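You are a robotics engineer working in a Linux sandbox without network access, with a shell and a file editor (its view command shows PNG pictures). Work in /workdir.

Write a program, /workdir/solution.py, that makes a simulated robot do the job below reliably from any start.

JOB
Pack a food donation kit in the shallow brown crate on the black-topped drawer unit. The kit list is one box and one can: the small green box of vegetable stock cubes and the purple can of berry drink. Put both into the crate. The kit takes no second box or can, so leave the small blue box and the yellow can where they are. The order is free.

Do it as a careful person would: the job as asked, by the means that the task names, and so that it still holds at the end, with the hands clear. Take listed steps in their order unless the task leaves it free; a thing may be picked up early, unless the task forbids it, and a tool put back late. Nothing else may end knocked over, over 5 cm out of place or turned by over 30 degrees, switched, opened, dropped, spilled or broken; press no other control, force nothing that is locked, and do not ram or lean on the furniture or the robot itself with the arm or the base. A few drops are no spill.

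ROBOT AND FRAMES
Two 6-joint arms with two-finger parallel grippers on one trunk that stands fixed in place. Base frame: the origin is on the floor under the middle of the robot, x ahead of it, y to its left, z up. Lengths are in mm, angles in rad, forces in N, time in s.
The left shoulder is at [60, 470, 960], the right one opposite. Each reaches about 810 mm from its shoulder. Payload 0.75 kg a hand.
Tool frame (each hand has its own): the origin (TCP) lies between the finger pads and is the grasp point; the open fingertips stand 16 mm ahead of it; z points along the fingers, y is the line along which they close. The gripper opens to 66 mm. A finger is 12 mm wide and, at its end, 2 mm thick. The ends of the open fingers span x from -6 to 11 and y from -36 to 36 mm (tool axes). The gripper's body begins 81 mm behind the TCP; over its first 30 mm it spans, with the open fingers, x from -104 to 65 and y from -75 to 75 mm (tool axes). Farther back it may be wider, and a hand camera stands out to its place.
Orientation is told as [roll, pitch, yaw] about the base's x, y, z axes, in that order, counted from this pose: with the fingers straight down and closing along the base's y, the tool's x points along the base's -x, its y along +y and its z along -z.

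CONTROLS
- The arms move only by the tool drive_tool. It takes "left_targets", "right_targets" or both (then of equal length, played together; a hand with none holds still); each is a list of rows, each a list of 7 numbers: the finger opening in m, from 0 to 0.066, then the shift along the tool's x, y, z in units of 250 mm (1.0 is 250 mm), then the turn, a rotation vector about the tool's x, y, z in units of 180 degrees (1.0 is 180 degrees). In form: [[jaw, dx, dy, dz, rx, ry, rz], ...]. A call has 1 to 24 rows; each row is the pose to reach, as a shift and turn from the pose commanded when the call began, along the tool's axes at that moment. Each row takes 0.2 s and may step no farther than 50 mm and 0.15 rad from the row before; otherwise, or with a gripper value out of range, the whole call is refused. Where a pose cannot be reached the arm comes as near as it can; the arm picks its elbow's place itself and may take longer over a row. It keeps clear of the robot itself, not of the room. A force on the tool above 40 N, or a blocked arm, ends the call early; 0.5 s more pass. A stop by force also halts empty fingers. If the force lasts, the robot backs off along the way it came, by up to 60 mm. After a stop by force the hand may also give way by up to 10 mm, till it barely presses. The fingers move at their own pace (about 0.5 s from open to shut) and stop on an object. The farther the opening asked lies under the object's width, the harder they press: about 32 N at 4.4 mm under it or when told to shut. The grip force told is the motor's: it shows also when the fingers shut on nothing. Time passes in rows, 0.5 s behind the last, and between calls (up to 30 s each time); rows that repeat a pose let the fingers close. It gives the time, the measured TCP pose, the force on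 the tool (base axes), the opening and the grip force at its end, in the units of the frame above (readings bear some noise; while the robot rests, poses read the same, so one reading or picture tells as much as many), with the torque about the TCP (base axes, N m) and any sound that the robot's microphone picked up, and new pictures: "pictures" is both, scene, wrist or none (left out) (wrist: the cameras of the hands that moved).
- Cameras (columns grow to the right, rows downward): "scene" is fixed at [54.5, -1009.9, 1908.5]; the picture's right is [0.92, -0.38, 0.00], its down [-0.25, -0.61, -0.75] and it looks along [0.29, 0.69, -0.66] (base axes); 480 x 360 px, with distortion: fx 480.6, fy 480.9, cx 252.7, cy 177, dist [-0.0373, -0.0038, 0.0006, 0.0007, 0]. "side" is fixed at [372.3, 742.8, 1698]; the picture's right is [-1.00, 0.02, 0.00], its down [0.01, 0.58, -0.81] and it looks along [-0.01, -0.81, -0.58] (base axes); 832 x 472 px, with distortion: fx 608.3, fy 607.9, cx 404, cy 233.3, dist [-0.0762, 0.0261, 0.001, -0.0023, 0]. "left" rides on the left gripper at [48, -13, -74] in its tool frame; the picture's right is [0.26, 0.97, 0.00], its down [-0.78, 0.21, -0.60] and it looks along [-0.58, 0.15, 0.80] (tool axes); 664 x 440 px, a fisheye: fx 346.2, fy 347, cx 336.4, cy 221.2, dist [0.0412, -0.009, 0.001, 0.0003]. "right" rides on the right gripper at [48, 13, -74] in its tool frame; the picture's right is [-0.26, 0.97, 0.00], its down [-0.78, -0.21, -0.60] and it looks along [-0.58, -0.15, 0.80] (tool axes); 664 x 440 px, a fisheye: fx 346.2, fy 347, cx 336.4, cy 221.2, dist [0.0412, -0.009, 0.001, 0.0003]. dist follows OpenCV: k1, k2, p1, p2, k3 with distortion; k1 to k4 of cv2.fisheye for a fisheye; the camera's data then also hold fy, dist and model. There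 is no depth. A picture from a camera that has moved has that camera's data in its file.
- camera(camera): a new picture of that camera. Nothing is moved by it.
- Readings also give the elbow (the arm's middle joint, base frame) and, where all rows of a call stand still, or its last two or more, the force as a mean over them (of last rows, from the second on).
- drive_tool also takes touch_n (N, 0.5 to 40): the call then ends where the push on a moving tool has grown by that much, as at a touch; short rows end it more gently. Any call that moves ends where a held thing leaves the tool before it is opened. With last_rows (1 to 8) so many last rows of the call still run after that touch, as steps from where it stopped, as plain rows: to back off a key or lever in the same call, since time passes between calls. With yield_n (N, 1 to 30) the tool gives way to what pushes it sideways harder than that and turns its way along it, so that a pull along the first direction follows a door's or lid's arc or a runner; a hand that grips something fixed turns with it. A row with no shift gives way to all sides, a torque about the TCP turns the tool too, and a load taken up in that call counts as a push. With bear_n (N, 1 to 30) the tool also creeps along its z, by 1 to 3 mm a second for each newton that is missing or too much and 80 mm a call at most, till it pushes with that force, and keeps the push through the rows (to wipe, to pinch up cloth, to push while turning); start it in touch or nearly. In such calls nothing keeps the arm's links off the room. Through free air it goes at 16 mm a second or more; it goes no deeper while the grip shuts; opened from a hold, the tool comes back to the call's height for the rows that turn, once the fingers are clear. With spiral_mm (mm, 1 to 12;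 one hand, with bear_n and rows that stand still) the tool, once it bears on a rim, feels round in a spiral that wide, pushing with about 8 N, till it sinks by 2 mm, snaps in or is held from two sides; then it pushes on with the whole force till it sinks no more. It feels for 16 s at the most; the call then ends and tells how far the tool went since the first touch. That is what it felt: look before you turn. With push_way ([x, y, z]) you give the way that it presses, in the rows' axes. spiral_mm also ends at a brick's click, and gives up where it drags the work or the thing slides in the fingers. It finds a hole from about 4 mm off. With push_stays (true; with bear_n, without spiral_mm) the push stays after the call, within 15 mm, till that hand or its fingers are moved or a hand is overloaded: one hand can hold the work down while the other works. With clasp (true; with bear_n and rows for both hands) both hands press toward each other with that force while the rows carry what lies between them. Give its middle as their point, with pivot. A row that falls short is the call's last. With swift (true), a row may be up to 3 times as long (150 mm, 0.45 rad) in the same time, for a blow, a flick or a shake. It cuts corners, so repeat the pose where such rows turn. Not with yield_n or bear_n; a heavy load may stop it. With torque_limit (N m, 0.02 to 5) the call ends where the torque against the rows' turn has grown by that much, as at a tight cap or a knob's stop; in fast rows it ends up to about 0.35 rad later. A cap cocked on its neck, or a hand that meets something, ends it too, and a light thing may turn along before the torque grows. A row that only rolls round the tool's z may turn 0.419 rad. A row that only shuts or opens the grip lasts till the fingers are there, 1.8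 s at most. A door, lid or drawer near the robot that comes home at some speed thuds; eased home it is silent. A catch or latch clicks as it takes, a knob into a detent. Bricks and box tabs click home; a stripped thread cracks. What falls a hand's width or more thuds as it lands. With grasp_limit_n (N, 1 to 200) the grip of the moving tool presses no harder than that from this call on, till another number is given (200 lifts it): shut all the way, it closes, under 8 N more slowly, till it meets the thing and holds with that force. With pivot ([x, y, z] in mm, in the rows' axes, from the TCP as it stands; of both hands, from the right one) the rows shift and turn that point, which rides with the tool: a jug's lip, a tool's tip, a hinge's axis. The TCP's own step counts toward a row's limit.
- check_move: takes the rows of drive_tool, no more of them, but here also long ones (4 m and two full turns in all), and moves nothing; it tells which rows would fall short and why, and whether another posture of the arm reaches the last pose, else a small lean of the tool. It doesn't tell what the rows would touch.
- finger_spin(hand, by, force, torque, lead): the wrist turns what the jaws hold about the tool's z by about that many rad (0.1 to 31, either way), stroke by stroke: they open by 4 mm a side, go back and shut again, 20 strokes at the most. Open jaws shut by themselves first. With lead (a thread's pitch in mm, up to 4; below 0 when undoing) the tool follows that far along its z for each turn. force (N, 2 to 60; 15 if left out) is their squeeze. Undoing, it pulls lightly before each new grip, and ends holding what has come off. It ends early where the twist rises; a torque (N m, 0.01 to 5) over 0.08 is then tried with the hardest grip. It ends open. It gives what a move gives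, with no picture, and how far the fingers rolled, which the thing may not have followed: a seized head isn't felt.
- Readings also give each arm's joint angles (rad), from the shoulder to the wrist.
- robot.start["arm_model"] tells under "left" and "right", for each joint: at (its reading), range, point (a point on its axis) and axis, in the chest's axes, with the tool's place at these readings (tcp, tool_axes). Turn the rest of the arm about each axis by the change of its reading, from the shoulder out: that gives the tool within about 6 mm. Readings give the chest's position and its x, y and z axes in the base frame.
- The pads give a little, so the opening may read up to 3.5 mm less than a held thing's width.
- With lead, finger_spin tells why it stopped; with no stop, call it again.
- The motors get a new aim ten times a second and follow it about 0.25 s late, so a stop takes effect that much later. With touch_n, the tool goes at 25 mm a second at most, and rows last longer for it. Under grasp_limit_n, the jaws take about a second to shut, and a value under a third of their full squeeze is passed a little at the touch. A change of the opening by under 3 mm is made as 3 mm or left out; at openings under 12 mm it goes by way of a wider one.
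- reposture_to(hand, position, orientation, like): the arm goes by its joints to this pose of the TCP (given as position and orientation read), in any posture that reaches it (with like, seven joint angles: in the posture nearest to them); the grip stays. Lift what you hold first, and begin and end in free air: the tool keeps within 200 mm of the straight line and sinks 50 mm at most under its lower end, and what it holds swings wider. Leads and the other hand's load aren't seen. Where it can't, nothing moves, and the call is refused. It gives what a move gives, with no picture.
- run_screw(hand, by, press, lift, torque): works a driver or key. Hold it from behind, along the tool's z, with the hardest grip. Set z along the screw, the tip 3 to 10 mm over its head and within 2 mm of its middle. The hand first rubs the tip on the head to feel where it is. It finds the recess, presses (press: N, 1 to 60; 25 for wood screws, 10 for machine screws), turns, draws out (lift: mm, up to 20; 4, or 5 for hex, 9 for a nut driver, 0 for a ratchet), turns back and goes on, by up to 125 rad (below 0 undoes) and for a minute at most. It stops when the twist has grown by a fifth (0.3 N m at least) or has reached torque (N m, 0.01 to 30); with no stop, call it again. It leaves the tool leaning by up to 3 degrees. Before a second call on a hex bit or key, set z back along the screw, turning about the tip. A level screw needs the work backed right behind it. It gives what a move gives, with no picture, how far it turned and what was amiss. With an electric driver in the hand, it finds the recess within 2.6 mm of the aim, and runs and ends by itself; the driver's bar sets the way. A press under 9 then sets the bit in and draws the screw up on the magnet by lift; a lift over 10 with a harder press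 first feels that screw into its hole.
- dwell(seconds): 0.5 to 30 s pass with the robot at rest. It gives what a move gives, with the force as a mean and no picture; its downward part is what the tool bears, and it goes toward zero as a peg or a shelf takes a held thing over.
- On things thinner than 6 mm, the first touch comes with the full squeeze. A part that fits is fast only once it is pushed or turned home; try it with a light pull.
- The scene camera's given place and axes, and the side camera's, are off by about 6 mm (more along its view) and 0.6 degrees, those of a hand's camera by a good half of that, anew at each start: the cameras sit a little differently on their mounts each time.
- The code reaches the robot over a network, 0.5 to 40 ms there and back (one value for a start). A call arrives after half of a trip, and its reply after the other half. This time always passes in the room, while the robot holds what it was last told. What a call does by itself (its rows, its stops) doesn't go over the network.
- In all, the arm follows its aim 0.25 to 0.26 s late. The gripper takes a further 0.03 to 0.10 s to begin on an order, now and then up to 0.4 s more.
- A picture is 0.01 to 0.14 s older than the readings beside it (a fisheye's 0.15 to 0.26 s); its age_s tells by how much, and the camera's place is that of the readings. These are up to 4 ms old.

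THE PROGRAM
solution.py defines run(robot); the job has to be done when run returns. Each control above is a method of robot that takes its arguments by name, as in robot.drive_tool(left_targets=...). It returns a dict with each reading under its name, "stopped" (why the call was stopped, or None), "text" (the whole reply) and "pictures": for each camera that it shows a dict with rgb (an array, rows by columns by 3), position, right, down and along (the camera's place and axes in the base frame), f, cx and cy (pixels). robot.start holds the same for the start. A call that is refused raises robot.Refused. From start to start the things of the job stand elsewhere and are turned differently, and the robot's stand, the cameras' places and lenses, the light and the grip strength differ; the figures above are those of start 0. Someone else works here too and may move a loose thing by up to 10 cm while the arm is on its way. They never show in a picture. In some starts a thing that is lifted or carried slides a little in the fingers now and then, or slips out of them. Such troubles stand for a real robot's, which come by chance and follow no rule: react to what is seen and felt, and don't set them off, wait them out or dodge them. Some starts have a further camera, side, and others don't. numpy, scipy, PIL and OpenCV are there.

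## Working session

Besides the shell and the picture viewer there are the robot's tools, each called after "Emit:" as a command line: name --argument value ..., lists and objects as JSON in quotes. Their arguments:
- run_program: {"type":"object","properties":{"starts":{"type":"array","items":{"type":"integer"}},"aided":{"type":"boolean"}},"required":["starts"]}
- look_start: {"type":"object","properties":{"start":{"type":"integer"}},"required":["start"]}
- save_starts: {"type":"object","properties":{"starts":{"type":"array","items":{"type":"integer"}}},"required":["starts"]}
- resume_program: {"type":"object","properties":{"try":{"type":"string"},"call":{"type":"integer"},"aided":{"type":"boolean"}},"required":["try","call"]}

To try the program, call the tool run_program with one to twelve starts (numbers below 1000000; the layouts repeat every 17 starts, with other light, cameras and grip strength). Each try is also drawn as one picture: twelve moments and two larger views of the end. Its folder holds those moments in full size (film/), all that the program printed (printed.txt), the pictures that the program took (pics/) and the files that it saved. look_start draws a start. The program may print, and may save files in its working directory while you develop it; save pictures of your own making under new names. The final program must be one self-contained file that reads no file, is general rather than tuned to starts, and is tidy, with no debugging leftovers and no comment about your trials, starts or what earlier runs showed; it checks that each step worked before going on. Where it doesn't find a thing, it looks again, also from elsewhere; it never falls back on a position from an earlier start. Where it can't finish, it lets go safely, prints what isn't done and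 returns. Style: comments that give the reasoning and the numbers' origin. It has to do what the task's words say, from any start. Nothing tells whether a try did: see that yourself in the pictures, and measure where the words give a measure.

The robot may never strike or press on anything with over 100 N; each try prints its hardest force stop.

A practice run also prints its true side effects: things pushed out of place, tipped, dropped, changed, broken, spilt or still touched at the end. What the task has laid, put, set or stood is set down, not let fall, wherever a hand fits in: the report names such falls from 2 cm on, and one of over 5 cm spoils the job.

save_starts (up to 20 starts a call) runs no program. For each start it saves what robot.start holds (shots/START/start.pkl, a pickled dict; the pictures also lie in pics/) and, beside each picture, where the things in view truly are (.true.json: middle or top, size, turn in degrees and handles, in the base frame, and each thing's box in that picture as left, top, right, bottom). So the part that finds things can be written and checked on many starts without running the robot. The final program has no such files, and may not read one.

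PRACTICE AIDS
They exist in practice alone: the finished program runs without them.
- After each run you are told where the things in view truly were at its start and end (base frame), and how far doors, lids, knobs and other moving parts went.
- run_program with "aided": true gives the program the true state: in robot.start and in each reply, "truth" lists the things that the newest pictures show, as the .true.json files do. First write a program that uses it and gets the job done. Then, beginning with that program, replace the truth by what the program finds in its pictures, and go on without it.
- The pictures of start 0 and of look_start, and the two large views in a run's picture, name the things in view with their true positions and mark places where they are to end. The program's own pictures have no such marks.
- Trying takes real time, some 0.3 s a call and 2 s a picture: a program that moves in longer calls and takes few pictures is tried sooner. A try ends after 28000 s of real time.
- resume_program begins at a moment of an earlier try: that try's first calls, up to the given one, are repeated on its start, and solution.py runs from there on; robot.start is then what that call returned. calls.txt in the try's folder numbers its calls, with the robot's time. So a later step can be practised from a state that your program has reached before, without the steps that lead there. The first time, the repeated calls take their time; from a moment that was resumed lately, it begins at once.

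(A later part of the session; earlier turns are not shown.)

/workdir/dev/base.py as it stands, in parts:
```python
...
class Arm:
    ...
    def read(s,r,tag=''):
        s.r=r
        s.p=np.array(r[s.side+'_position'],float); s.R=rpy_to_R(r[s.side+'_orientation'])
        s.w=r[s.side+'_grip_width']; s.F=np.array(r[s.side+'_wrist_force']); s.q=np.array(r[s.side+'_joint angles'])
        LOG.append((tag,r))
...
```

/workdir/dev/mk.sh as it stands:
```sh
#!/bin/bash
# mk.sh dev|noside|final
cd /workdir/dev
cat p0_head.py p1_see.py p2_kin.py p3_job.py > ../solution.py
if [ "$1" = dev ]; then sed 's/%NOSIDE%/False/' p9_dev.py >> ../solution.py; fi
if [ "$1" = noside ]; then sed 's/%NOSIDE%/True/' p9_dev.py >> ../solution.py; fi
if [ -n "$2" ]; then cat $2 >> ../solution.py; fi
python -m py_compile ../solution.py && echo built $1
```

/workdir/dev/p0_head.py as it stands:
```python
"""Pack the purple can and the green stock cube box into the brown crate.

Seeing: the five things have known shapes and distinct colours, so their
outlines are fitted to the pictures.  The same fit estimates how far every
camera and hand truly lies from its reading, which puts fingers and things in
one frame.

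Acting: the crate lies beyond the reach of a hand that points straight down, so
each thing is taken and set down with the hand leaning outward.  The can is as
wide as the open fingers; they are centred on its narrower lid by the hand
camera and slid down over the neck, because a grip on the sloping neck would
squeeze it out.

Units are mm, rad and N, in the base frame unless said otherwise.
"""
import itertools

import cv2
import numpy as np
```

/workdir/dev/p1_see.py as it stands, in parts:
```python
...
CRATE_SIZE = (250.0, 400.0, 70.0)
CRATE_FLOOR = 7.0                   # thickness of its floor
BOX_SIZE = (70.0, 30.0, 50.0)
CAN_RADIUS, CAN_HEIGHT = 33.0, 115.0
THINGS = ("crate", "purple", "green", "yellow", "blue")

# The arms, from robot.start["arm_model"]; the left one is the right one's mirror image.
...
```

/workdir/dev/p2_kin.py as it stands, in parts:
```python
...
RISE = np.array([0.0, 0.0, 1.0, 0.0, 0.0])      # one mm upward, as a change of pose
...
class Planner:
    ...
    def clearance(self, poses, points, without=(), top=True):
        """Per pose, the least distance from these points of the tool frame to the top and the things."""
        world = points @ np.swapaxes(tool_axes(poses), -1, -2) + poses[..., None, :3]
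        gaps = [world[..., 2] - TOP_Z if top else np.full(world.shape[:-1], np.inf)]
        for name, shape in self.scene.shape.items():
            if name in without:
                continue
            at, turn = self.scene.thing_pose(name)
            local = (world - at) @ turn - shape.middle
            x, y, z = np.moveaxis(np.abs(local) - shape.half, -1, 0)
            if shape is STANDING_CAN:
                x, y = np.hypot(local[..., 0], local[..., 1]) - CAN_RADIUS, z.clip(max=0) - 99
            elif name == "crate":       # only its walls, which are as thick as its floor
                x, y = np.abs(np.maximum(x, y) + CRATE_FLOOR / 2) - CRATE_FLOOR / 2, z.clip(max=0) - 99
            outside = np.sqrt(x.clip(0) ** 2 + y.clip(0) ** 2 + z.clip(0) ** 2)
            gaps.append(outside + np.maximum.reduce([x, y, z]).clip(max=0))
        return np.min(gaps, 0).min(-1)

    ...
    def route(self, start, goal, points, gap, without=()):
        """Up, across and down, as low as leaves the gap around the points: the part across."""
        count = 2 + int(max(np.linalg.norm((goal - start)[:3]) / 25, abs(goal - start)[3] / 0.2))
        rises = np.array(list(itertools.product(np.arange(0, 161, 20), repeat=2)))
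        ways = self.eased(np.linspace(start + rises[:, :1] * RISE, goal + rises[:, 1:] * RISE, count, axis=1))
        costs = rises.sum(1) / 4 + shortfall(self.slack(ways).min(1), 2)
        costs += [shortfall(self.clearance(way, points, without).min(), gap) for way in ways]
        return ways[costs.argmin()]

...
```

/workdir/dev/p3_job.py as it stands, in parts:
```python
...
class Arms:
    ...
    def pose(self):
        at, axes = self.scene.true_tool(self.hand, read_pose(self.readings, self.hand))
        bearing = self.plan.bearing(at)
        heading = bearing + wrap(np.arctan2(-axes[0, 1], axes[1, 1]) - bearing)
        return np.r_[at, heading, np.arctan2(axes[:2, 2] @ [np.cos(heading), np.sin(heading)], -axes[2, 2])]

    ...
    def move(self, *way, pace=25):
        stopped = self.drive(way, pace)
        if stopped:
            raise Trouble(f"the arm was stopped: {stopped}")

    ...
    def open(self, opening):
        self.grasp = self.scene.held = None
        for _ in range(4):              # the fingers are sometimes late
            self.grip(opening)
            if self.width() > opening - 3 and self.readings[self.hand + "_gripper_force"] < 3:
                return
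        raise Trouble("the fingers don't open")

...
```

```bash
cd /workdir/dev && cat p3_job.py && cat p9_dev.py
```

```text
# ------------------------------------------------------------------ acting

class Trouble(Exception):
    """A step didn't work out."""


class Arms:
    """Drives one hand at a time, so that it truly gets where it is sent."""

    def __init__(self, robot):
        self.robot, self.readings = robot, robot.start
        self.scene = Scene()
        self.fixed = [name for name in robot.start["pictures"] if name not in HANDS]
        self.scene.update([View(name, picture, robot.start) for name, picture in robot.start["pictures"].items()])
        self.grasp = None               # set while the hand holds something
        self.use(HANDS[0])

    def use(self, hand):
        self.hand, self.plan = hand, Planner(self.scene, hand)
        self.jaw = min(self.width(), JAW_OPEN)

    def width(self):
        return self.readings[self.hand + "_grip_width"]

    def pose(self):
        at, axes = self.scene.true_tool(self.hand, read_pose(self.readings, self.hand))
        bearing = self.plan.bearing(at)
        heading = bearing + wrap(np.arctan2(-axes[0, 1], axes[1, 1]) - bearing)
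        return np.r_[at, heading, np.arctan2(axes[:2, 2] @ [np.cos(heading), np.sin(heading)], -axes[2, 2])]

    def look(self, cameras):
        self.readings = self.robot.dwell(seconds=0.5)       # pictures are up to 0.26 s old
        if self.grasp:
            pose = self.pose()
            self.scene.put(self.scene.held, self.grasp.shape, pose[:4] - [0, 0, self.grasp.height, 0])
        self.scene.update([View(name, self.robot.camera(camera=name)["pictures"][name], self.readings)
                           for name in (self.hand, *cameras)])

    def send(self, rows, **options):
        rows = [[self.jaw / 1000, *map(float, np.r_[row[:3] / 250, row[3:] / np.pi])] for row in rows]
        self.readings = self.robot.drive_tool(**{self.hand + "_targets": rows}, **options)
        return self.readings["stopped"]

    def drive(self, way, pace, **options):
        """Go through these poses at pace mm a row; tells why it was stopped, if it was.

        The rows are reckoned from the measured pose.  The arm adds them to the
        commanded one, so the lag that it has built up is made up for."""
        poses = [self.pose()]
        for goal in way:
            change = goal - poses[-1]
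            count = 1 + int(max(np.linalg.norm(change[:3]) / pace, np.abs(change[3:]).max() / 0.09))
            poses.extend(np.linspace(poses[-1], goal, count + 1)[1:])
        todo = list(zip(*self.plan.reading_for(np.array(poses[1:]))))
        while todo:
            at, axes = read_pose(self.readings, self.hand)
            rows = [np.zeros(6)]
            while todo and len(rows) <= 24:
                step = np.r_[(todo[0][0] - at) @ axes, rot_vector(axes.T @ todo[0][1])] - rows[-1]
                excess = max(np.linalg.norm(step[:3]) / 45, np.linalg.norm(step[3:]) / 0.13, 1)
                rows.append(rows[-1] + step / excess)
                if excess == 1:
                    todo.pop(0)
            stopped = self.send(rows[1:], **options)
            self.check_hold()
            if stopped:
                return stopped
        return None

    def move(self, *way, pace=25):
        stopped = self.drive(way, pace)
        if stopped:
            raise Trouble(f"the arm was stopped: {stopped}")

    def miss(self, pose):
        """How far the hand is from the pose: ahead, to the left and above."""
        return (self.pose() - pose)[:3] @ rot(pose[3] * UP)

    def settle(self, pose, tolerance, tries=4):
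        """Friction leaves the arm up to 20 mm short after it has turned back, so ask again."""
        for _ in range(tries):
            if np.all(np.abs(self.miss(pose)) <= tolerance):
                return
            self.move(pose)

    def travel(self, goal):
        """Bring the empty hand to a pose, keeping 40 mm off everything on the way across."""
        goal = self.plan.eased(goal)
        way = self.plan.route(self.pose(), goal, hand_points(self.jaw), 40)
        self.settle(way[0], 10)
        self.move(*way[1:], goal, pace=32)

    def grip(self, opening, limit=200):
        self.jaw = opening
        self.send(np.zeros((3, 6)), grasp_limit_n=limit)

    def open(self, opening):
        self.grasp = self.scene.held = None
        for _ in range(4):              # the fingers are sometimes late
            self.grip(opening)
            if self.width() > opening - 3 and self.readings[self.hand + "_gripper_force"] < 3:
                return
        raise Trouble("the fingers don't open")

    def check_hold(self):
        """Fingers that have lost the thing run on inward; 4 mm is more than the pads give."""
        if self.grasp and self.width() < self.grasp.width - 6:
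            name = self.scene.held
            self.scene.forget(name)
            self.scene.fallen.add(name)
            self.grasp = self.scene.held = None
            raise Trouble("it slipped out of the fingers")


class Packer(Arms):
    """The job: find each thing, take it, set it down in the crate and see that it is there."""

    def choose_hand(self):
        """Take the hand that is nearer to the work, and draw the other one out of the way."""
        places = [self.scene.state(name)[:2] for name in ("crate", *KIT) if name in self.scene.shape]
        idle, working = sorted(HANDS, key=lambda hand: -sum(np.sum((p - SHOULDER[hand][:2]) ** 2) for p in places))
        self.use(idle)
        pose = self.pose()
        outward = pose[:2] - SHOULDER[idle][:2]
        if np.linalg.norm(outward) > 280:       # back along its own arm there is room
            self.move(np.r_[SHOULDER[idle][:2] + 240 * unit(outward), pose[2:]])
        self.use(working)

    def lookouts(self):
        """Places that together cover the top: before the crate, in it, and to both sides."""
        shoulder = self.plan.shoulder[:2]
        crate = self.scene.state("crate")[:2] if "crate" in self.scene.shape else np.array([500.0, 0.0])
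        outward = unit(crate - shoulder)
        left = np.array([-outward[1], outward[0]])
        return [shoulder + 380 * outward, crate, shoulder + 450 * outward + 170 * left,
                shoulder + 450 * outward - 170 * left, shoulder + 280 * outward]

    def find(self, name):
        """Look until the hand's camera shows the thing where the others agree that it is."""
        lookouts = self.lookouts() * 2
        aimed = False
        while lookouts:
            aimed = name in self.scene.shape and not aimed
            self.travel(self.plan.view(self.scene.state(name) if aimed else lookouts.pop(0)))
            self.look(self.fixed)
            if self.scene.evidence[name][self.hand] > 0.15 and (aimed or name in self.scene.confirmed):
                return
        raise Trouble("it can't be found")

    def in_crate(self, name):
        at, turn = self.scene.thing_pose(name)
        return self.scene.inset(self.scene.shape[name].corners @ turn.T + at).min() > -2

    def reserved(self, name):
        """The box needs the crate's nearest spot: its low hand can't lean as far over the rim."""
        if name == "green" or "green" not in self.scene.shape or self.in_crate("green"):
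            return None
        return self.plan.spot("green", self.plan.grasp_at("green", 0, 25 * DEG), 25 * DEG)[1]

    def aim(self, name, grasp):
        """Look at the thing from close by, and give the grasp anew."""
        self.look(self.fixed[:1])
        if self.scene.shape.get(name) is not grasp.shape or self.scene.evidence[name][self.hand] < 0.08:
            raise Trouble("it isn't where it was")
        fresh = self.plan.grasp_at(name, *grasp.pose[3:], grasp.play)
        if np.linalg.norm((fresh.pose - grasp.pose)[:2]) > 20 or abs(fresh.pose[3] - grasp.pose[3]) > 15 * DEG:
            raise Trouble("it has been moved")
        return fresh

    def take(self, name):
        cost, grasp = self.plan.best_grasp(name, self.reserved(name))
        standing = grasp.shape is STANDING_CAN
        self.open(grasp.jaw)
        near = 85 if standing else 70 if grasp.shape is LYING_CAN else 55
        far = np.array([grasp.back(near + extra) for extra in (70, 45, 20)])
        self.travel(far[self.plan.slack(far).clip(max=0).argmax()])
        grasp = self.aim(name, grasp)
        for _ in range(3):
            self.move(grasp.back(near), pace=20)
            self.settle(grasp.back(near), [6, 3, 6])
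            grasp = self.aim(name, grasp)
            if np.all(np.abs(self.miss(grasp.back(near))) < [12, 6, 12]):
                break
        if standing:
            # Come down over the lid, which leaves 5.7 mm on either side; the
            # fingertips hang 20 mm under the TCP and pass 8 mm over it.
            above = grasp.pose + (CAN_HEIGHT - grasp.height + 28) * RISE
            self.move(above, pace=15)
            self.settle(above, [6, 1.2, 8], tries=6)
        self.move(grasp.pose, pace=8)
        self.settle(grasp.pose, [6, 4, 4], tries=2)
        if self.miss(grasp.pose)[2] > 10:
            raise Trouble("the fingers don't get down beside it")
        # The carton is light and would dent; 12 N holds ten times its weight.
        self.grip(0, 12 if name == "green" else 200)
        if not grasp.width - 4 < self.width() < grasp.width + 4:
            raise Trouble(f"the fingers shut to {self.width():.0f} mm")
        self.grasp, self.scene.held = grasp, name

    def carry(self, name):
        """Bring the thing over its spot, and see that the crate is still under it."""
        points = np.vstack([hand_points(self.grasp.width), self.grasp.load])
        for _ in range(3):
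            spot = self.plan.best_spot(name, self.grasp, self.reserved(name))[1]
            crate = self.scene.state("crate")
            way = self.plan.route(self.pose(), spot, points, 28, [name])
            self.move(way[0], pace=15)
            self.settle(way[0], [12, 12, 5])
            self.move(*way[1:], pace=22)
            self.look(self.fixed)
            self.check_hold()
            if "crate" not in self.scene.shape:
                raise Trouble("the crate isn't where it was")
            change = self.scene.state("crate") - crate
            if np.linalg.norm(change[:2]) + 150 * abs(wrap(change[3], np.pi)) < 12:
                return spot
        raise Trouble("the crate doesn't stay in its place")

    def set_down(self, name, spot):
        """Lower the thing until it rests, let go, and lift the fingers off it."""
        grasp = self.grasp
        above = self.plan.eased(spot + 75 * RISE)
        self.settle(np.r_[spot[:2], self.pose()[2:]], [5, 6, 99], tries=3)
        self.move(spot + 22 * RISE, pace=12)
        for _ in range(5):
            before = self.pose()[2]
            stopped = self.drive([spot - 14 * RISE], 4, touch_n=6)
            if before - self.pose()[2] < 2.5 or not stopped:
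                break
        pose = self.pose()
        self.open(grasp.jaw)
        self.scene.put(name, grasp.shape, [*pose[:2], self.scene.foot_height(name, pose), pose[3]], [8, 8, 1, 8 * DEG])
        self.move(np.r_[pose[:2], above[2:]], pace=10)

    def back_off(self):
        """After a trouble: rise clear of whatever the fingers are near."""
        if not self.grasp:
            self.open(max(self.jaw, 56))
        pose = self.pose()
        if pose[2] < TOP_Z + 160:
            self.drive([self.plan.eased(pose + min(70, TOP_Z + 170 - pose[2]) * RISE)], 12)

    def pack(self, name):
        for _ in range(10):
            try:
                if not self.grasp:
                    if "crate" not in self.scene.confirmed:
                        self.find("crate")
                    self.find(name)
                    if self.in_crate(name):
                        return True
                    self.take(name)
                self.set_down(name, self.carry(name))
            except Trouble as trouble:
                print(f"{KIT[name]}: {trouble}")
                self.back_off()
        return False


KIT = {"purple": "the purple can", "green": "the green box"}


def run(robot):
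    packer = Packer(robot)
    packer.choose_hand()
    for name in KIT:
        print(KIT[name], packer.pack(name))


# ======== development harness
import pickle, sys, traceback, time
np.set_printoptions(precision=1, suppress=True, linewidth=220)
NOSIDE = %NOSIDE%
TRACE = open('trace.txt', 'w')
def tr(*a): print(*a, file=TRACE, flush=True)
class Proxy:
    def __init__(s, robot):
        s.r = robot; s.Refused = robot.Refused; s.start = dict(robot.start); s.packer = None; s.truth = {}
        if NOSIDE: s.start['pictures'] = {k: v for k, v in s.start['pictures'].items() if k != 'side'}
        s.log = [('start', {}, robot.start)]; s.n = 0
    def __getattr__(s, name):
        f = getattr(s.r, name)
        def call(**kw):
            r = f(**kw); s.n += 1; s.log.append((name, kw, r))
            if name == 'drive_tool':
                h = 'left' if 'left_targets' in kw else 'right'; rows = kw[h + '_targets']
                st = [f.name for f in traceback.extract_stack()[:-1]]; st = st[st.index('run0') + 1:] if 'run0' in st else st
                P = s.packer; P.readings = r; p = P.pose()
                tr(f"{s.n:3d} t={r['t']:5.1f} {'/'.join(x for x in st if x not in ('send','drive','pack','move')):22s} n={len(rows):2d} d={np.array(rows[-1][1:4])*250} -> {p[:3]} {p[3]/DEG:.0f} {p[4]/DEG:.1f} F={np.array(r[h+'_wrist_force'])} w={r[h+'_grip_width']} g={r[h+'_gripper_force']}", 'STOP ' + r['stopped'] if r['stopped'] else '', [l for l in r['text'].split('\n') if 'sound' in l or 'short' in l] or '')
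            return r
        return call
run0 = run
_use = Arms.use
def use(s, hand): s.robot.packer = s; _use(s, hand)
Arms.use = use
_upd = Scene.update
def upd(s, views):
    _upd(s, views); h = [v.name for v in views if v.name in HANDS][-1]; e = s.state(h)
    tr('    LOOK', ' '.join(f"{n[0]}:{s.state(n)[0]:.0f},{s.state(n)[1]:.0f},{s.state(n)[3]/DEG:.0f}{'' if s.shape[n] is SHAPES[n][0] else '!'+str(SHAPES[n].index(s.shape[n]))}({'/'.join(f'{x:.1f}' for x in s.evidence[n].values())})" if n in s.shape else n[0] + ':-' for n in THINGS), e[:3], e[3:] / DEG, s.state(h + ' mount'))
Scene.update = upd
_bg = Planner.best_grasp
def bg(s, name, res):
    c, g = _bg(s, name, res); tr('    GRASP', name, round(c), g.pose[:3], g.pose[3:] / DEG, g.jaw); return c, g
Planner.best_grasp = bg
_sd = Packer.set_down
def sd(s, name, spot): tr('    SPOT', name, spot[:3], spot[3:] / DEG); _sd(s, name, spot)
Packer.set_down = sd
def run(robot):
    P = Proxy(robot)
    try: run0(P)
    finally:
        TRACE.close()
        pickle.dump(P.log, open('log.pkl', 'wb'))
```

```bash
cd /workdir/dev && sed -n 275,352p p1_see.py
```

```text
        ends = np.cumsum([len(s) for s in spreads.values()])
        self.index = {name: np.arange(end - len(s), end) for (name, s), end in zip(spreads.items(), ends)}
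        self.x = np.zeros(ends[-1])
        self.cov = np.diag(np.concatenate(list(spreads.values())) ** 2)
        self.shape = {}                 # the things found so far, and how they rest
        self.evidence = {}              # per thing and camera, how much of it the last look showed
        self.confirmed = set()          # things that two cameras have shown at one place
        self.fallen = set()             # things that may have fallen over
        self.held = None
        self.last_joints = {}

    # -- poses

    def put(self, name, shape, state, spread=None):
        i = self.index[name]
        self.shape[name] = shape
        self.x[i] = state
        self.cov[i, :] = self.cov[:, i] = 0
        self.cov[i, i] = np.square(spread or self.spreads[name])

    def forget(self, name):
        self.shape.pop(name, None)
        self.confirmed.discard(name)

    def state(self, name):
        return self.x[self.index[name]].copy()

    def thing_pose(self, name, x=None):
        state = (self.x if x is None else x)[self.index[name]]
        return state[:3], rot(state[3] * UP)

    def true_tool(self, hand, reading, x=None):
        error = (self.x if x is None else x)[self.index[hand]]
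        position, axes = reading
        return position + axes @ error[:3], axes @ rot(error[3:])

    def camera_pose(self, view, x=None):
        x = self.x if x is None else x
        if view.name not in HANDS:
            error = x[self.index[view.name]]
            return view.position + error[:3], rot(error[3:]) @ view.axes
        read_at, read_axes = view.tool
        at, axes = self.true_tool(view.name, view.tool, x)
        mount = (view.position - read_at) @ read_axes + x[self.index[view.name + " mount"]]
        return at + axes @ mount, axes @ read_axes.T @ view.axes

    def to_camera(self, view, name, x=None):
        """Matrix and offset that take a body's own points into the camera's axes."""
        eye, axes = self.camera_pose(view, x)
        if name in THINGS:
            at, turn = self.thing_pose(name, x)
        else:                           # a finger; its name is the sign of its y
            at, turn = self.true_tool(view.name, view.tool, x)
            turn = turn * [1, name, 1]
            at = at + turn[:, 1] * view.jaw / 2
        return turn.T @ axes, (at - eye) @ axes

    def seen_from(self, view, name, points):
        matrix, offset = self.to_camera(view, name)
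        return points @ matrix + offset

    # -- what hides what

    def mask_robot(self, view):
        view.hidden[:] = 0
        if view.name in HANDS:
            # The fingers, and their roots, which fill the picture's lower corners.
            root = np.vstack([oblong(-10, 26, 10, 42, -34), FINGER[2]])
            for sign, part in itertools.product((-1, 1), (FINGER[:2], FINGER[1:], root)):
                view.cover(view.hidden, self.seen_from(view, sign, part.reshape(-1, 3)), 8)
            return
        eye, axes = self.camera_pose(view)
        cube = np.array(oblong(-1, 1, -1, 1, -1) + oblong(-1, 1, -1, 1, 1), float)
        for hand in HANDS:
            at, turn = read_pose(view.readings, hand)
            elbow, wrist = np.array(view.readings[hand + "_elbow"]), at - WRIST_TO_TCP * turn[:, 2]
            parts = [np.vstack([a + 28 * cube, b + 28 * cube]) for a, b in ((SHOULDER[hand], elbow), (elbow, wrist))]
            parts += [at + np.array(part) @ turn.T for part in (
```

```bash
cd /workdir && ls runs/ runs/007_start0 && cut -c1-260 runs/007_start0/trace.txt | sed -E 's#[a-zA-Z_<>/]*run/##' | head -120
```

```text
runs/:
002_start0
003_start0
006_start15
006_start16
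006_start3
006_start5
006_start6
006_start7
007_start0

runs/007_start0:
calls.txt
film
film.png
log.pkl
pics
printed.txt
solution.py
trace.txt
    LOOK c:631,-101,54(1.1/0.5/0.0/1.1) p:295,-189,4(0.3/0.2/0.0/0.6) g:369,-265,95(0.4/1.0/0.0/0.6) y:476,-428,1(0.5/0.4/0.0/1.1) b:500,-316,71(0.4/1.1/0.0/0.9) [0. 0. 0.] [0. 0. 0.] [-2.5  0.9  0.4]
  1 t=  4.6 find/travel n=16 d=[15.9 -6.2 13.4] -> [ 258.9 -232.9 1151.3] 50 4.2 F=[ 8.1 10.7  9.3] w=65.9 g=0.0  
    LOOK c:631,-101,54(0.8/1.1/1.1) p:294,-189,2(0.4/0.3/0.6) g:369,-265,95(1.0/0.4/0.6) y:476,-428,4(0.4/0.5/1.1) b:501,-316,71(1.0/0.4/0.9) [ 0.5 -0.6 -6.4] [ 1.7 -1.3  2.1] [ 2.5  0.6 -1.4]
    GRASP purple -4 [ 294.5 -188.8  983.2] [50.2 35. ] 66.0
  6 t=  8.1 take/open/grip n= 3 d=[0. 0. 0.] -> [ 257.5 -234.1 1151.6] 50 3.2 F=[6.9 9.4 6.8] w=65.9 g=0.0  
  7 t= 10.6 take/travel n=10 d=[28.4  1.5 39.2] -> [ 236.1 -258.1 1112.2] 50 35.3 F=[5.8 7.9 7. ] w=65.9 g=0.1  
    LOOK c:632,-100,54(0.7/1.1) p:295,-188,7(0.8/0.3) g:370,-264,96(1.1/0.5) y:476,-428,3(0.3/0.5) b:501,-315,70(1.1/0.4) [-0.1  0.3 -8. ] [ 1.4 -1.5  0.8] [ 2.5  0.6 -1.4]
 11 t= 13.3 take n= 4 d=[-1.4 -3.6 74.2] -> [ 262.2 -227.5 1061.9] 50 36.3 F=[ 0.3 -1.8  7. ] w=65.9 g=0.1  
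 12 t= 14.0 take/settle n= 1 d=[3.6 0.  8.7] -> [ 263.3 -226.5 1052.1] 50 35.1 F=[-0.2 -1.6  6.5] w=65.9 g=0.0  
    LOOK c:633,-99,54(0.4/1.1) p:359,-129,9(1.1/0.0) g:369,-264,96(1.1/0.5) y:477,-427,3(0.0/0.5) b:501,-315,70(1.0/0.4) [-0.6  1.5 -7.3] [ 0.8 -1.7  0.5] [ 2.5  0.6 -1.4]
 16 t= 16.6 back_off/open/grip n= 3 d=[0. 0. 0.] -> [ 262.6 -225.4 1050.3] 50 35.0 F=[-0.7 -1.7  4.8] w=65.9 g=0.0  
 17 t= 17.8 back_off n= 3 d=[-13.6   0.3 -20.7] -> [ 262.2 -225.6 1067.9] 50 33.9 F=[-1.3 -3.2 -8. ] w=65.9 g=0.0  
 18 t= 20.5 find/travel n=11 d=[-108.   -11.8  -34.6] -> [ 319.2 -170.4 1161.3] 49 5.7 F=[-10.4 -11.6 -11.9] w=65.9 g=0.1  
    LOOK c:632,-100,54(0.8/1.1/1.1) p:357,-130,7(0.4/0.4/0.6) g:370,-263,96(0.9/0.5/0.3) y:476,-427,3(0.6/0.5/1.1) b:501,-314,71(1.1/0.4/0.9) [-1.6 -0.  -5.7] [ 1.6 -1.4  2.1] [ 2.5  0.6 -1.4]
    GRASP purple -4 [ 357.5 -130.5  983.3] [48.8 35. ] 66.0
 23 t= 24.0 take/open/grip n= 3 d=[0. 0. 0.] -> [ 321.5 -170.4 1160.1] 48 5.4 F=[-7.9 -8.8 -9.9] w=65.9 g=0.0  
 24 t= 26.0 take/travel n= 7 d=[35.6 -0.6 47.3] -> [ 302.2 -196.4 1103.1] 48 34.0 F=[ 6.9 10.1  5.1] w=65.9 g=0.0  
    LOOK c:633,-99,54(0.7/1.1) p:358,-130,6(0.8/0.4) g:370,-263,96(0.3/0.5) y:477,-426,3(0.0/0.5) b:501,-314,70(1.1/0.4) [-1.4 -0.2 -8.8] [ 0.7 -1.5  0.5] [ 2.5  0.6 -1.4]
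 28 t= 28.6 take n= 4 d=[-5.4  0.2 65.8] -> [ 323.4 -169.7 1065. ] 49 36.3 F=[0.1 0.8 5.9] w=65.9 g=0.0  
 29 t= 29.4 take/settle n= 1 d=[ 4.  -0.1 12.1] -> [ 325.8 -166.7 1052.7] 48 35.0 F=[ 2.4 -0.7  5.7] w=65.9 g=0.1  
    LOOK c:634,-98,54(0.5/1.1) p:358,-130,6(1.0/0.4) g:370,-263,96(0.3/0.5) y:478,-426,3(0.0/0.5) b:501,-314,69(0.6/0.4) [-2.2  1.8 -7.9] [ 0.3 -1.6  0.3] [ 2.5  0.6 -1.4]
 33 t= 32.0 take n= 4 d=[-37.8  -3.   29.5] -> [ 356.7 -131.4 1043.8] 49 34.6 F=[-8.6 -7.7 -4.8] w=65.9 g=0.0  
 34 t= 34.1 take n= 8 d=[31.2 -0.8 51.8] -> [ 361.2 -127.2  988.1] 49 35.2 F=[ 0.8 -0.6  5.7] w=65.9 g=0.1  
 35 t= 34.9 take/settle n= 1 d=[6.1 0.1 1.6] -> [ 358.5 -130.8  979.7] 49 34.8 F=[2.2 4.  5.4] w=65.9 g=0.1  
 36 t= 36.2 take/grip n= 3 d=[0. 0. 0.] -> [ 358.8 -130.9  979.1] 48 34.8 F=[-0.4  0.2  2.6] w=64.8 g=31.8  
 37 t= 38.3 carry n= 7 d=[-54.6  -0.1 -83.8] -> [ 358.4 -129.9 1055.4] 49 32.1 F=[  1.3   1.7 -11.5] w=64.8 g=32.1  
 38 t= 39.0 carry/settle n= 1 d=[-12.   -0.9 -20.6] -> [ 359.8 -130.4 1080.1] 49 34.5 F=[  1.3   2.6 -11.2] w=64.8 g=32.2  
 39 t= 44.0 carry n=22 d=[-134.6 -223.2   74.1] -> [ 623.4 -160.9 1108.8] 29 44.0 F=[-18.6  -8.8  -9.4] w=64.8 g=31.9  
    LOOK c:633,-98,54(0.1/0.8/1.1) p:624,-161,29(5.0/0.2/0.5) g:370,-263,94(0.0/0.5/0.7) y:477,-426,3(0.0/0.5/1.1) b:501,-314,71(0.0/0.5/0.9) [-3.2  1.8 -6.6] [ 0.  -1.4 -0.2] [ 2.5  0.6 -1.4]
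    SPOT purple [ 627.7 -161.   990. ] [28.6 35. ]
 44 t= 47.8 sd/set_down n= 9 d=[65.6 -4.1 71.8] -> [ 630.4 -162.1 1014.7] 28 35.4 F=[-23.2 -11.5  -9. ] w=64.8 g=32.1  
 45 t= 48.9 sd/set_down n=10 d=[23.2  2.2 31. ] -> [ 629.4 -162.6 1010.6] 28 34.9 F=[-23.1 -12.1 -11.1] w=64.8 g=32.3 STOP stopped in row 3 (right hand): the force on the tool changed by as much as was asked; the 
 46 t= 50.2 sd/set_down n= 9 d=[19.6  2.1 28.5] -> [ 629.6 -162.6 1009.4] 28 35.0 F=[-22.6 -12.5 -10.8] w=64.8 g=32.4 STOP stopped in row 4 (right hand): the force on the tool changed by as much as was asked; the 
 47 t= 52.3 sd/set_down/open/grip n= 3 d=[0. 0. 0.] -> [ 628.8 -162.9 1007. ] 28 34.7 F=[-6.9 -4.2 -3.4] w=65.9 g=0.0  
 48 t= 54.0 sd/set_down n= 6 d=[-33.1  -0.1 -47.8] -> [ 633.  -161.2 1048.2] 29 37.7 F=[ 2.4  1.  -7.6] w=65.9 g=0.1  
 49 t= 55.0 find/travel/settle n= 2 d=[-24.4   0.2 -31.9] -> [ 632.  -162.5 1093.1] 29 44.2 F=[27.9 14.8  8.4] w=65.9 g=0.1  
 50 t= 57.1 find/travel n= 8 d=[  74.8    1.8 -109.6] -> [ 523.1 -222.5 1125.3] 28 26.1 F=[20.2  9.8  8.1] w=65.9 g=0.1  
    LOOK c:633,-98,54(0.7/0.8/1.0) p:629,-161,27(0.8/0.2/0.6) g:370,-263,94(0.0/0.5/0.7) y:477,-426,3(0.0/0.5/1.1) b:501,-314,71(0.0/0.4/0.9) [-4.5  1.5 -4.3] [ 1.8 -1.4  0.8] [ 2.5  0.5 -1.4]
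 55 t= 61.2 find/travel n=10 d=[ 183.8   31.3 -120.3] -> [ 317.7 -296.4 1165. ] 33 6.1 F=[11.9  4.8  7.5] w=65.9 g=0.0  
    LOOK c:633,-99,54(0.8/0.9/1.0) p:630,-162,27(0.9/0.2/0.6) g:370,-262,96(0.9/0.5/0.7) y:477,-425,3(0.1/0.5/1.1) b:502,-313,71(1.1/0.4/0.9) [-0.1 -1.8 -4.7] [ 1.8 -1.6  1.8] [ 2.5  0.6 -1.4]
    GRASP green -59 [ 370.  -261.7  939.9] [95.7 20. ] 56.0
 60 t= 64.5 take/open/grip n= 3 d=[0. 0. 0.] -> [ 314.5 -302.  1164.7] 32 6.0 F=[5.7 5.1 1.6] w=55.9 g=0.1  
 61 t= 68.9 take/travel n=19 d=[-38.2 -38.4 109.4] -> [ 370.4 -303.3 1064. ] 96 20.3 F=[-4.  -0.7  0.7] w=55.9 g=0.1  
    LOOK c:634,-98,54(0.4/0.8) p:630,-163,27(0.6/0.2) g:370,-262,96(0.7/0.5) y:477,-425,3(0.0/0.5) b:502,-314,69(0.9/0.4) [ 4.2  1.4 -3.3] [1.4 1.  1.5] [ 2.4  0.6 -1.6]
 65 t= 71.5 take n= 4 d=[-2.4 -8.2 74.1] -> [ 373.3 -284.   992.5] 96 19.9 F=[1.  0.1 5.8] w=55.9 g=0.0  
    LOOK c:633,-98,54(0.3/0.9) p:629,-163,26(0.0/0.2) g:370,-262,96(0.7/0.3) y:477,-425,3(0.0/0.5) b:501,-314,69(0.6/0.4) [ 3.6  1.3 -1.6] [1.3 0.8 1.2] [ 2.4  0.6 -1.5]
 69 t= 74.8 take n= 7 d=[-1.4  0.1 54.2] -> [ 370.  -261.8  942. ] 96 20.0 F=[ 1.6 -0.6  5.7] w=55.9 g=0.0  
 70 t= 78.1 take/grip n= 3 d=[0. 0. 0.] -> [ 368.9 -260.5  940.1] 96 20.1 F=[-2.4 -2.1  3.5] w=28.1 g=9.5  
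 71 t= 79.4 carry n= 3 d=[-14.3   0.6 -37.4] -> [ 368.4 -260.7  965.9] 95 19.3 F=[ 2.7  1.8 -9.1] w=28.1 g=9.2  
 72 t= 80.3 carry/settle n= 1 d=[ -5.1   0.2 -13.4] -> [ 368.4 -260.6  980.6] 96 20.1 F=[ 2.9  1.6 -7.4] w=28.1 g=9.5  
 73 t= 85.4 carry n=20 d=[-206.5 -172.5  -61.7] -> [ 515.2  -67.1 1121.7] 42 37.2 F=[-9.6 -8.9 -7.4] w=28.1 g=9.8  
    LOOK c:634,-98,54(0.3/1.0/1.0) p:631,-162,26(0.6/0.2/0.6) g:515,-68,41(4.1/0.1/0.7) y:478,-425,3(0.0/0.5/0.2) b:503,-315,71(0.0/0.4/0.6) [-4.   0.5 -4.2] [ 1.2 -1.7  0.8] [ 2.4  0.6 -1.6]
    SPOT green [517.6 -66.9 948. ] [41.4 20. ]
 78 t= 90.3 sd/set_down n=14 d=[100.    1.1 122. ] -> [515.6 -65.9 972.9] 42 20.4 F=[-20.5 -17.3  -6.5] w=28.1 g=9.6  
 79 t= 91.2 sd/set_down n=10 d=[11.8 -2.9 37. ] -> [515.8 -66.4 971.9] 42 20.2 F=[-14.3 -14.   -7.4] w=28.1 g=9.7 STOP stopped in row 2 (right hand): the force on the tool changed by as much as was asked; the comm
 80 t= 92.9 sd/set_down/open/grip n= 3 d=[0. 0. 0.] -> [516.  -66.  972.8] 42 20.2 F=[10.4  8.9  4.8] w=56.2 g=0.0  
 81 t= 94.7 sd/set_down n= 6 d=[-15.8   0.7 -47.5] -> [ 517.5  -66.  1002.8] 41 21.5 F=[ 6.9  5.5 -4.7] w=56.2 g=0.0  
 82 t= 95.5 find/travel/settle n= 1 d=[ -7.    0.2 -18.6] -> [ 516.3  -65.2 1027.6] 41 24.9 F=[17.5 16.1  4.2] w=56.2 g=0.0  
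 83 t= 97.6 find/travel n= 8 d=[  60.5    2.8 -141.1] -> [ 432.2 -140.9 1136.4] 41 21.1 F=[8.8 7.5 2.7] w=56.2 g=0.1  
    LOOK c:633,-98,54(0.9/0.9/0.9) p:631,-163,25(0.7/0.2/0.6) g:518,-67,39(0.5/-0.1/0.7) y:478,-425,3(0.0/0.5/0.9) b:502,-313,71(0.6/0.4/0.9) [-3.7 -1.3 -5.4] [ 1.6 -1.6  1.6] [ 2.4  0.6 -1.5]
```

```bash
cd /workdir/dev && python - <<'E'
import re
s=open('p1_see.py').read()
s=s.replace("CRATE_FLOOR = 7.0                   # thickness of its floor","CRATE_FLOOR, CRATE_WALL = 4.0, 7.0  # thicknesses")
s=s.replace('THINGS = ("crate", "purple", "green", "yellow", "blue")','THINGS = ("crate", "purple", "green", "yellow", "blue")\nKIT = {"purple": "the purple can", "green": "the green box"}')
open('p1_see.py','w').write(s)
s=open('p2_kin.py').read()
s=s.replace("""            elif name == "crate":       # only its walls, which are as thick as its floor
                x, y = np.abs(np.maximum(x, y) + CRATE_FLOOR / 2) - CRATE_FLOOR / 2, z.clip(max=0) - 99""","""            elif name == "crate":       # only its walls
                x, y = np.abs(np.maximum(x, y) + CRATE_WALL / 2) - CRATE_WALL / 2, z.clip(max=0) - 99""")
s=s.replace("costs = rises.sum(1) / 4 + shortfall","costs = (rises.sum(1) + rises.max(1)) / 6 + shortfall")
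open('p2_kin.py','w').write(s)
s=open('p3_job.py').read()
a=s.index("        self.move(spot + 22 * RISE, pace=12)"); b=s.index("        pose = self.pose()\n        self.open(grasp.jaw)")
s=s[:a]+'''        self.move(spot + 14 * RISE, pace=12)
        lag = 0
        for _ in range(9):
            before = self.pose()
            self.move(before - 6 * RISE, pace=4)
            lag = max(0, lag + 5 - (before - self.pose())[2])
            if lag > 10:
                break
'''+s[b:]
s=s.replace('''KIT = {"purple": "the purple can", "green": "the green box"}


''','')
open('p3_job.py','w').write(s)
s=open('p9_dev.py').read()
s=s.replace("st = st[st.index('run0') + 1:] if 'run0' in st else st","st = st[len(st) - st[::-1].index('run'):]")
s=s.replace("('send','drive','pack','move')","('send','drive','pack','move','sd')")
open('p9_dev.py','w').write(s)
E
./mk.sh dev
```

```text
built dev
```

Emit:
run_program --starts '[1,2,3,4,5,6,7,8]'

```text
start 1: the program ran to its end; ended at 89 s after 79 calls; force stops 0; side effects: none; picture: runs/008_start1/film.png
truly, at the start (base frame, mm): stock cube box middle [326.0, -168.0, 930.0], turned 100.0 degrees; onion tray middle [532.0, -98.0, 940.0], turned -138.0 degrees; drink can middle [223.0, -229.0, 962.0], turned 7.0 degrees; stock cube box middle [397.0, -310.0, 930.0], turned -82.0 degrees; drink can middle [462.0, -418.0, 962.0], turned -66.0 degrees
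truly, at the end (base frame, mm): stock cube box middle [502.0, -84.0, 934.0], turned 41.0 degrees; onion tray middle [532.0, -97.0, 940.0], turned -138.0 degrees; drink can middle [602.0, -149.0, 966.0], turned -18.0 degrees; stock cube box middle [397.0, -310.0, 930.0], turned -82.0 degrees; drink can middle [462.0, -418.0, 962.0], turned -66.0 degrees; top kitchen drawer middle [521.0, -186.0, 784.0], slid to 0.0 (shut 0.0, open 400.0); sticky note middle [693.0, 64.0, 1385.0], turned -45.0 degrees
truly, parts that move: top kitchen drawer slides from 0 (shut) to 400 (open) mm: 0 at the start, 0 to 0 on the way, 0 at the end; second kitchen drawer slides from 0 (shut) to 400 (open) mm: 0 at the start, 0 to 0 on the way, 0 at the end; third kitchen drawer slides from 0 (shut) to 400 (open) mm: 0 at the start, 0 to 0 on the way, 0 at the end
the purple can True
the green box True

start 2: the program ran to its end; ended at 88 s after 84 calls; force stops 0; side effects: none; picture: runs/008_start2/film.png
truly, at the start (base frame, mm): stock cube box middle [486.0, -205.0, 930.0], turned -139.0 degrees; onion tray middle [674.0, -95.0, 940.0], turned 57.0 degrees; drink can middle [405.0, -179.0, 962.0], turned 48.0 degrees; stock cube box middle [576.0, -386.0, 930.0], turned 164.0 degrees; drink can middle [515.0, -461.0, 962.0], turned 138.0 degrees
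truly, at the end (base frame, mm): stock cube box middle [551.0, -75.0, 934.0], turned -142.0 degrees; onion tray middle [672.0, -96.0, 940.0], turned 57.0 degrees; drink can middle [675.0, -161.0, 966.0], turned 35.0 degrees; stock cube box middle [576.0, -386.0, 930.0], turned 164.0 degrees; drink can middle [515.0, -461.0, 962.0], turned 138.0 degrees; top kitchen drawer middle [521.0, -116.0, 784.0], slid to 0.0 (shut 0.0, open 400.0); sticky note middle [693.0, 135.0, 1385.0], turned -45.0 degrees
truly, parts that move: top kitchen drawer slides from 0 (shut) to 400 (open) mm: 0 at the start, 0 to 0 on the way, 0 at the end; second kitchen drawer slides from 0 (shut) to 400 (open) mm: 0 at the start, 0 to 0 on the way, 0 at the end; third kitchen drawer slides from 0 (shut) to 400 (open) mm: 0 at the start, 0 to 0 on the way, 0 at the end
the purple can True
the green box True

start 3: the program ran to its end; ended at 111 s after 101 calls; force stops 0; side effects: none; picture: runs/008_start3/film.png
truly, at the start (base frame, mm): stock cube box middle [354.0, -54.0, 930.0], turned -76.0 degrees; onion tray middle [631.0, -8.0, 940.0], turned 40.0 degrees; drink can middle [264.0, -156.0, 962.0], turned -6.0 degrees; stock cube box middle [579.0, -234.0, 930.0], turned -165.0 degrees; drink can middle [555.0, -379.0, 962.0], turned -166.0 degrees
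truly, at the end (base frame, mm): stock cube box middle [590.0, -31.0, 934.0], turned -140.0 degrees; onion tray middle [631.0, -8.0, 940.0], turned 40.0 degrees; drink can middle [672.0, -137.0, 966.0], turned -27.0 degrees; stock cube box middle [579.0, -234.0, 930.0], turned -165.0 degrees; drink can middle [555.0, -379.0, 962.0], turned -166.0 degrees; top kitchen drawer middle [521.0, -116.0, 784.0], slid to 0.0 (shut 0.0, open 400.0); sticky note middle [693.0, 135.0, 1385.0], turned -45.0 degrees
truly, parts that move: top kitchen drawer slides from 0 (shut) to 400 (open) mm: 0 at the start, 0 to 0 on the way, 0 at the end; second kitchen drawer slides from 0 (shut) to 400 (open) mm: 0 at the start, 0 to 0 on the way, 0 at the end; third kitchen drawer slides from 0 (shut) to 400 (open) mm: 0 at the start, 0 to 0 on the way, 0 at the end
the purple can: it has been moved
the purple can True
the green box True

start 4: the program ran to its end; ended at 92 s after 82 calls; force stops 0; side effects: none; picture: runs/008_start4/film.png
truly, at the start (base frame, mm): stock cube box middle [376.0, -215.0, 930.0], turned -113.0 degrees; onion tray middle [619.0, -47.0, 940.0], turned -132.0 degrees; drink can middle [284.0, -153.0, 962.0], turned 165.0 degrees; stock cube box middle [597.0, -318.0, 930.0], turned -111.0 degrees; drink can middle [561.0, -431.0, 962.0], turned -70.0 degrees
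truly, at the end (base frame, mm): stock cube box middle [502.0, -6.0, 934.0], turned -133.0 degrees; onion tray middle [619.0, -47.0, 940.0], turned -132.0 degrees; drink can middle [623.0, -91.0, 966.0], turned 143.0 degrees; stock cube box middle [597.0, -318.0, 930.0], turned -111.0 degrees; drink can middle [561.0, -431.0, 962.0], turned -70.0 degrees; top kitchen drawer middle [521.0, -116.0, 784.0], slid to 0.0 (shut 0.0, open 400.0); sticky note middle [693.0, 135.0, 1385.0], turned -45.0 degrees
truly, parts that move: top kitchen drawer slides from 0 (shut) to 400 (open) mm: 0 at the start, 0 to 0 on the way, 0 at the end; second kitchen drawer slides from 0 (shut) to 400 (open) mm: 0 at the start, 0 to 0 on the way, 0 at the end; third kitchen drawer slides from 0 (shut) to 400 (open) mm: 0 at the start, 0 to 0 on the way, 0 at the end
the purple can True
the green box True

start 5: the program ran to its end; ended at 91 s after 79 calls; force stops 1, the hardest at 40 N; side effects: none; picture: runs/008_start5/film.png
truly, at the start (base frame, mm): stock cube box middle [301.0, -79.0, 930.0], turned 159.0 degrees; onion tray middle [574.0, 25.0, 940.0], turned -135.0 degrees; drink can middle [349.0, -221.0, 962.0], turned -58.0 degrees; stock cube box middle [591.0, -320.0, 930.0], turned 143.0 degrees; drink can middle [517.0, -395.0, 962.0], turned 95.0 degrees
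truly, at the end (base frame, mm): stock cube box middle [532.0, 2.0, 934.0], turned -134.0 degrees; onion tray middle [574.0, 25.0, 940.0], turned -135.0 degrees; drink can middle [634.0, -77.0, 966.0], turned -66.0 degrees; stock cube box middle [591.0, -320.0, 930.0], turned 143.0 degrees; drink can middle [517.0, -395.0, 962.0], turned 95.0 degrees; top kitchen drawer middle [521.0, -116.0, 784.0], slid to 0.0 (shut 0.0, open 400.0); sticky note middle [693.0, 135.0, 1385.0], turned -45.0 degrees
truly, parts that move: top kitchen drawer slides from 0 (shut) to 400 (open) mm: 0 at the start, 0 to 0 on the way, 0 at the end; second kitchen drawer slides from 0 (shut) to 400 (open) mm: 0 at the start, 0 to 0 on the way, 0 at the end; third kitchen drawer slides from 0 (shut) to 400 (open) mm: 0 at the start, 0 to 0 on the way, 0 at the end
the purple can: the arm was stopped: stopped in row 2 (right hand): the force on the tool passed its limit at 40 N (the readings are from after the stop); the commanded pose is now the measured one
the purple can True
the green box True

start 6: the program ran to its end; ended at 88 s after 81 calls; force stops 0; side effects: none; picture: runs/008_start6/film.png
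truly, at the start (base frame, mm): stock cube box middle [342.0, -136.0, 930.0], turned 90.0 degrees; onion tray middle [609.0, -153.0, 940.0], turned 46.0 degrees; drink can middle [280.0, -242.0, 962.0], turned -50.0 degrees; stock cube box middle [464.0, -288.0, 930.0], turned 176.0 degrees; drink can middle [488.0, -390.0, 962.0], turned -48.0 degrees; top kitchen drawer middle [521.0, -186.0, 784.0], slid to 0.0 (shut 0.0, open 400.0)
truly, at the end (base frame, mm): stock cube box middle [561.0, -67.0, 934.0], turned 39.0 degrees; onion tray middle [608.0, -155.0, 940.0], turned 46.0 degrees; drink can middle [670.0, -235.0, 966.0], turned -76.0 degrees; stock cube box middle [464.0, -288.0, 930.0], turned 176.0 degrees; drink can middle [488.0, -390.0, 962.0], turned -48.0 degrees; top kitchen drawer middle [521.0, -186.0, 784.0], slid to 0.0 (shut 0.0, open 400.0); sticky note middle [693.0, 64.0, 1385.0], turned -45.0 degrees
truly, parts that move: top kitchen drawer slides from 0 (shut) to 400 (open) mm: 0 at the start, 0 to 0 on the way, 0 at the end; second kitchen drawer slides from 0 (shut) to 400 (open) mm: 0 at the start, 0 to 0 on the way, 0 at the end; third kitchen drawer slides from 0 (shut) to 400 (open) mm: 0 at the start, 0 to 0 on the way, 0 at the end; fridge door turns from 0 (shut) to 100 (open) degrees: 0 at the start, 0 to 0 on the way, 0 at the end
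the purple can True
the green box True

start 7: the program ran to its end; ended at 130 s after 117 calls; force stops 0; side effects: none; picture: runs/008_start7/film.png
truly, at the start (base frame, mm): stock cube box middle [388.0, 183.0, 930.0], turned -30.0 degrees; onion tray middle [446.0, 406.0, 940.0], turned -94.0 degrees; drink can middle [398.0, 44.0, 962.0], turned 117.0 degrees; stock cube box middle [621.0, 139.0, 930.0], turned 57.0 degrees; drink can middle [494.0, 45.0, 962.0], turned 101.0 degrees; sticky note middle [445.0, 586.0, 1385.0], turned 0.0 degrees
truly, at the end (base frame, mm): stock cube box middle [403.0, 405.0, 934.0], turned -8.0 degrees; onion tray middle [429.0, 444.0, 940.0], turned -91.0 degrees; drink can middle [553.0, 406.0, 942.0], turned -97.0 degrees; stock cube box middle [621.0, 139.0, 930.0], turned 57.0 degrees; drink can middle [494.0, 45.0, 962.0], turned 100.0 degrees; sticky note middle [445.0, 586.0, 1385.0], turned 0.0 degrees; fridge door middle [327.0, 835.0, 1065.0], turned to 0.0 degrees (shut 0.0, open 100.0); top kitchen drawer middle [500.0, 287.0, 784.0], slid to 0.0 (shut 0.0, open 400.0)
truly, parts that move: top kitchen drawer slides from 0 (shut) to 400 (open) mm: 0 at the start, 0 to 0 on the way, 0 at the end; second kitchen drawer slides from 0 (shut) to 400 (open) mm: 0 at the start, 0 to 0 on the way, 0 at the end; fridge door turns from 0 (shut) to 100 (open) degrees: 0 at the start, 0 to 0 on the way, 0 at the end; third kitchen drawer slides from 0 (shut) to 400 (open) mm: 0 at the start, 0 to 0 on the way, 0 at the end
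the purple can: it slipped out of the fingers
the purple can True
the green box True

start 8: the program ran to its end; ended at 123 s after 103 calls; force stops 0; side effects: none; picture: runs/008_start8/film.png
truly, at the start (base frame, mm): stock cube box middle [324.0, -134.0, 930.0], turned -46.0 degrees; onion tray middle [700.0, -103.0, 940.0], turned -136.0 degrees; drink can middle [303.0, -221.0, 962.0], turned 98.0 degrees; stock cube box middle [509.0, -250.0, 930.0], turned 117.0 degrees; drink can middle [369.0, -288.0, 962.0], turned 135.0 degrees
truly, at the end (base frame, mm): stock cube box middle [588.0, -58.0, 934.0], turned 39.0 degrees; onion tray middle [700.0, -103.0, 940.0], turned -136.0 degrees; drink can middle [684.0, -151.0, 966.0], turned 97.0 degrees; stock cube box middle [509.0, -250.0, 930.0], turned 117.0 degrees; drink can middle [369.0, -288.0, 962.0], turned 135.0 degrees; top kitchen drawer middle [556.0, -151.0, 784.0], slid to 0.0 (shut 0.0, open 400.0); sticky note middle [729.0, 99.0, 1385.0], turned -45.0 degrees
truly, parts that move: top kitchen drawer slides from 0 (shut) to 400 (open) mm: 0 at the start, 0 to 0 on the way, 0 at the end; second kitchen drawer slides from 0 (shut) to 400 (open) mm: 0 at the start, 0 to 0 on the way, 0 at the end; third kitchen drawer slides from 0 (shut) to 400 (open) mm: 0 at the start, 0 to 0 on the way, 0 at the end
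the purple can True
the green box: it has been moved
the green box True
```

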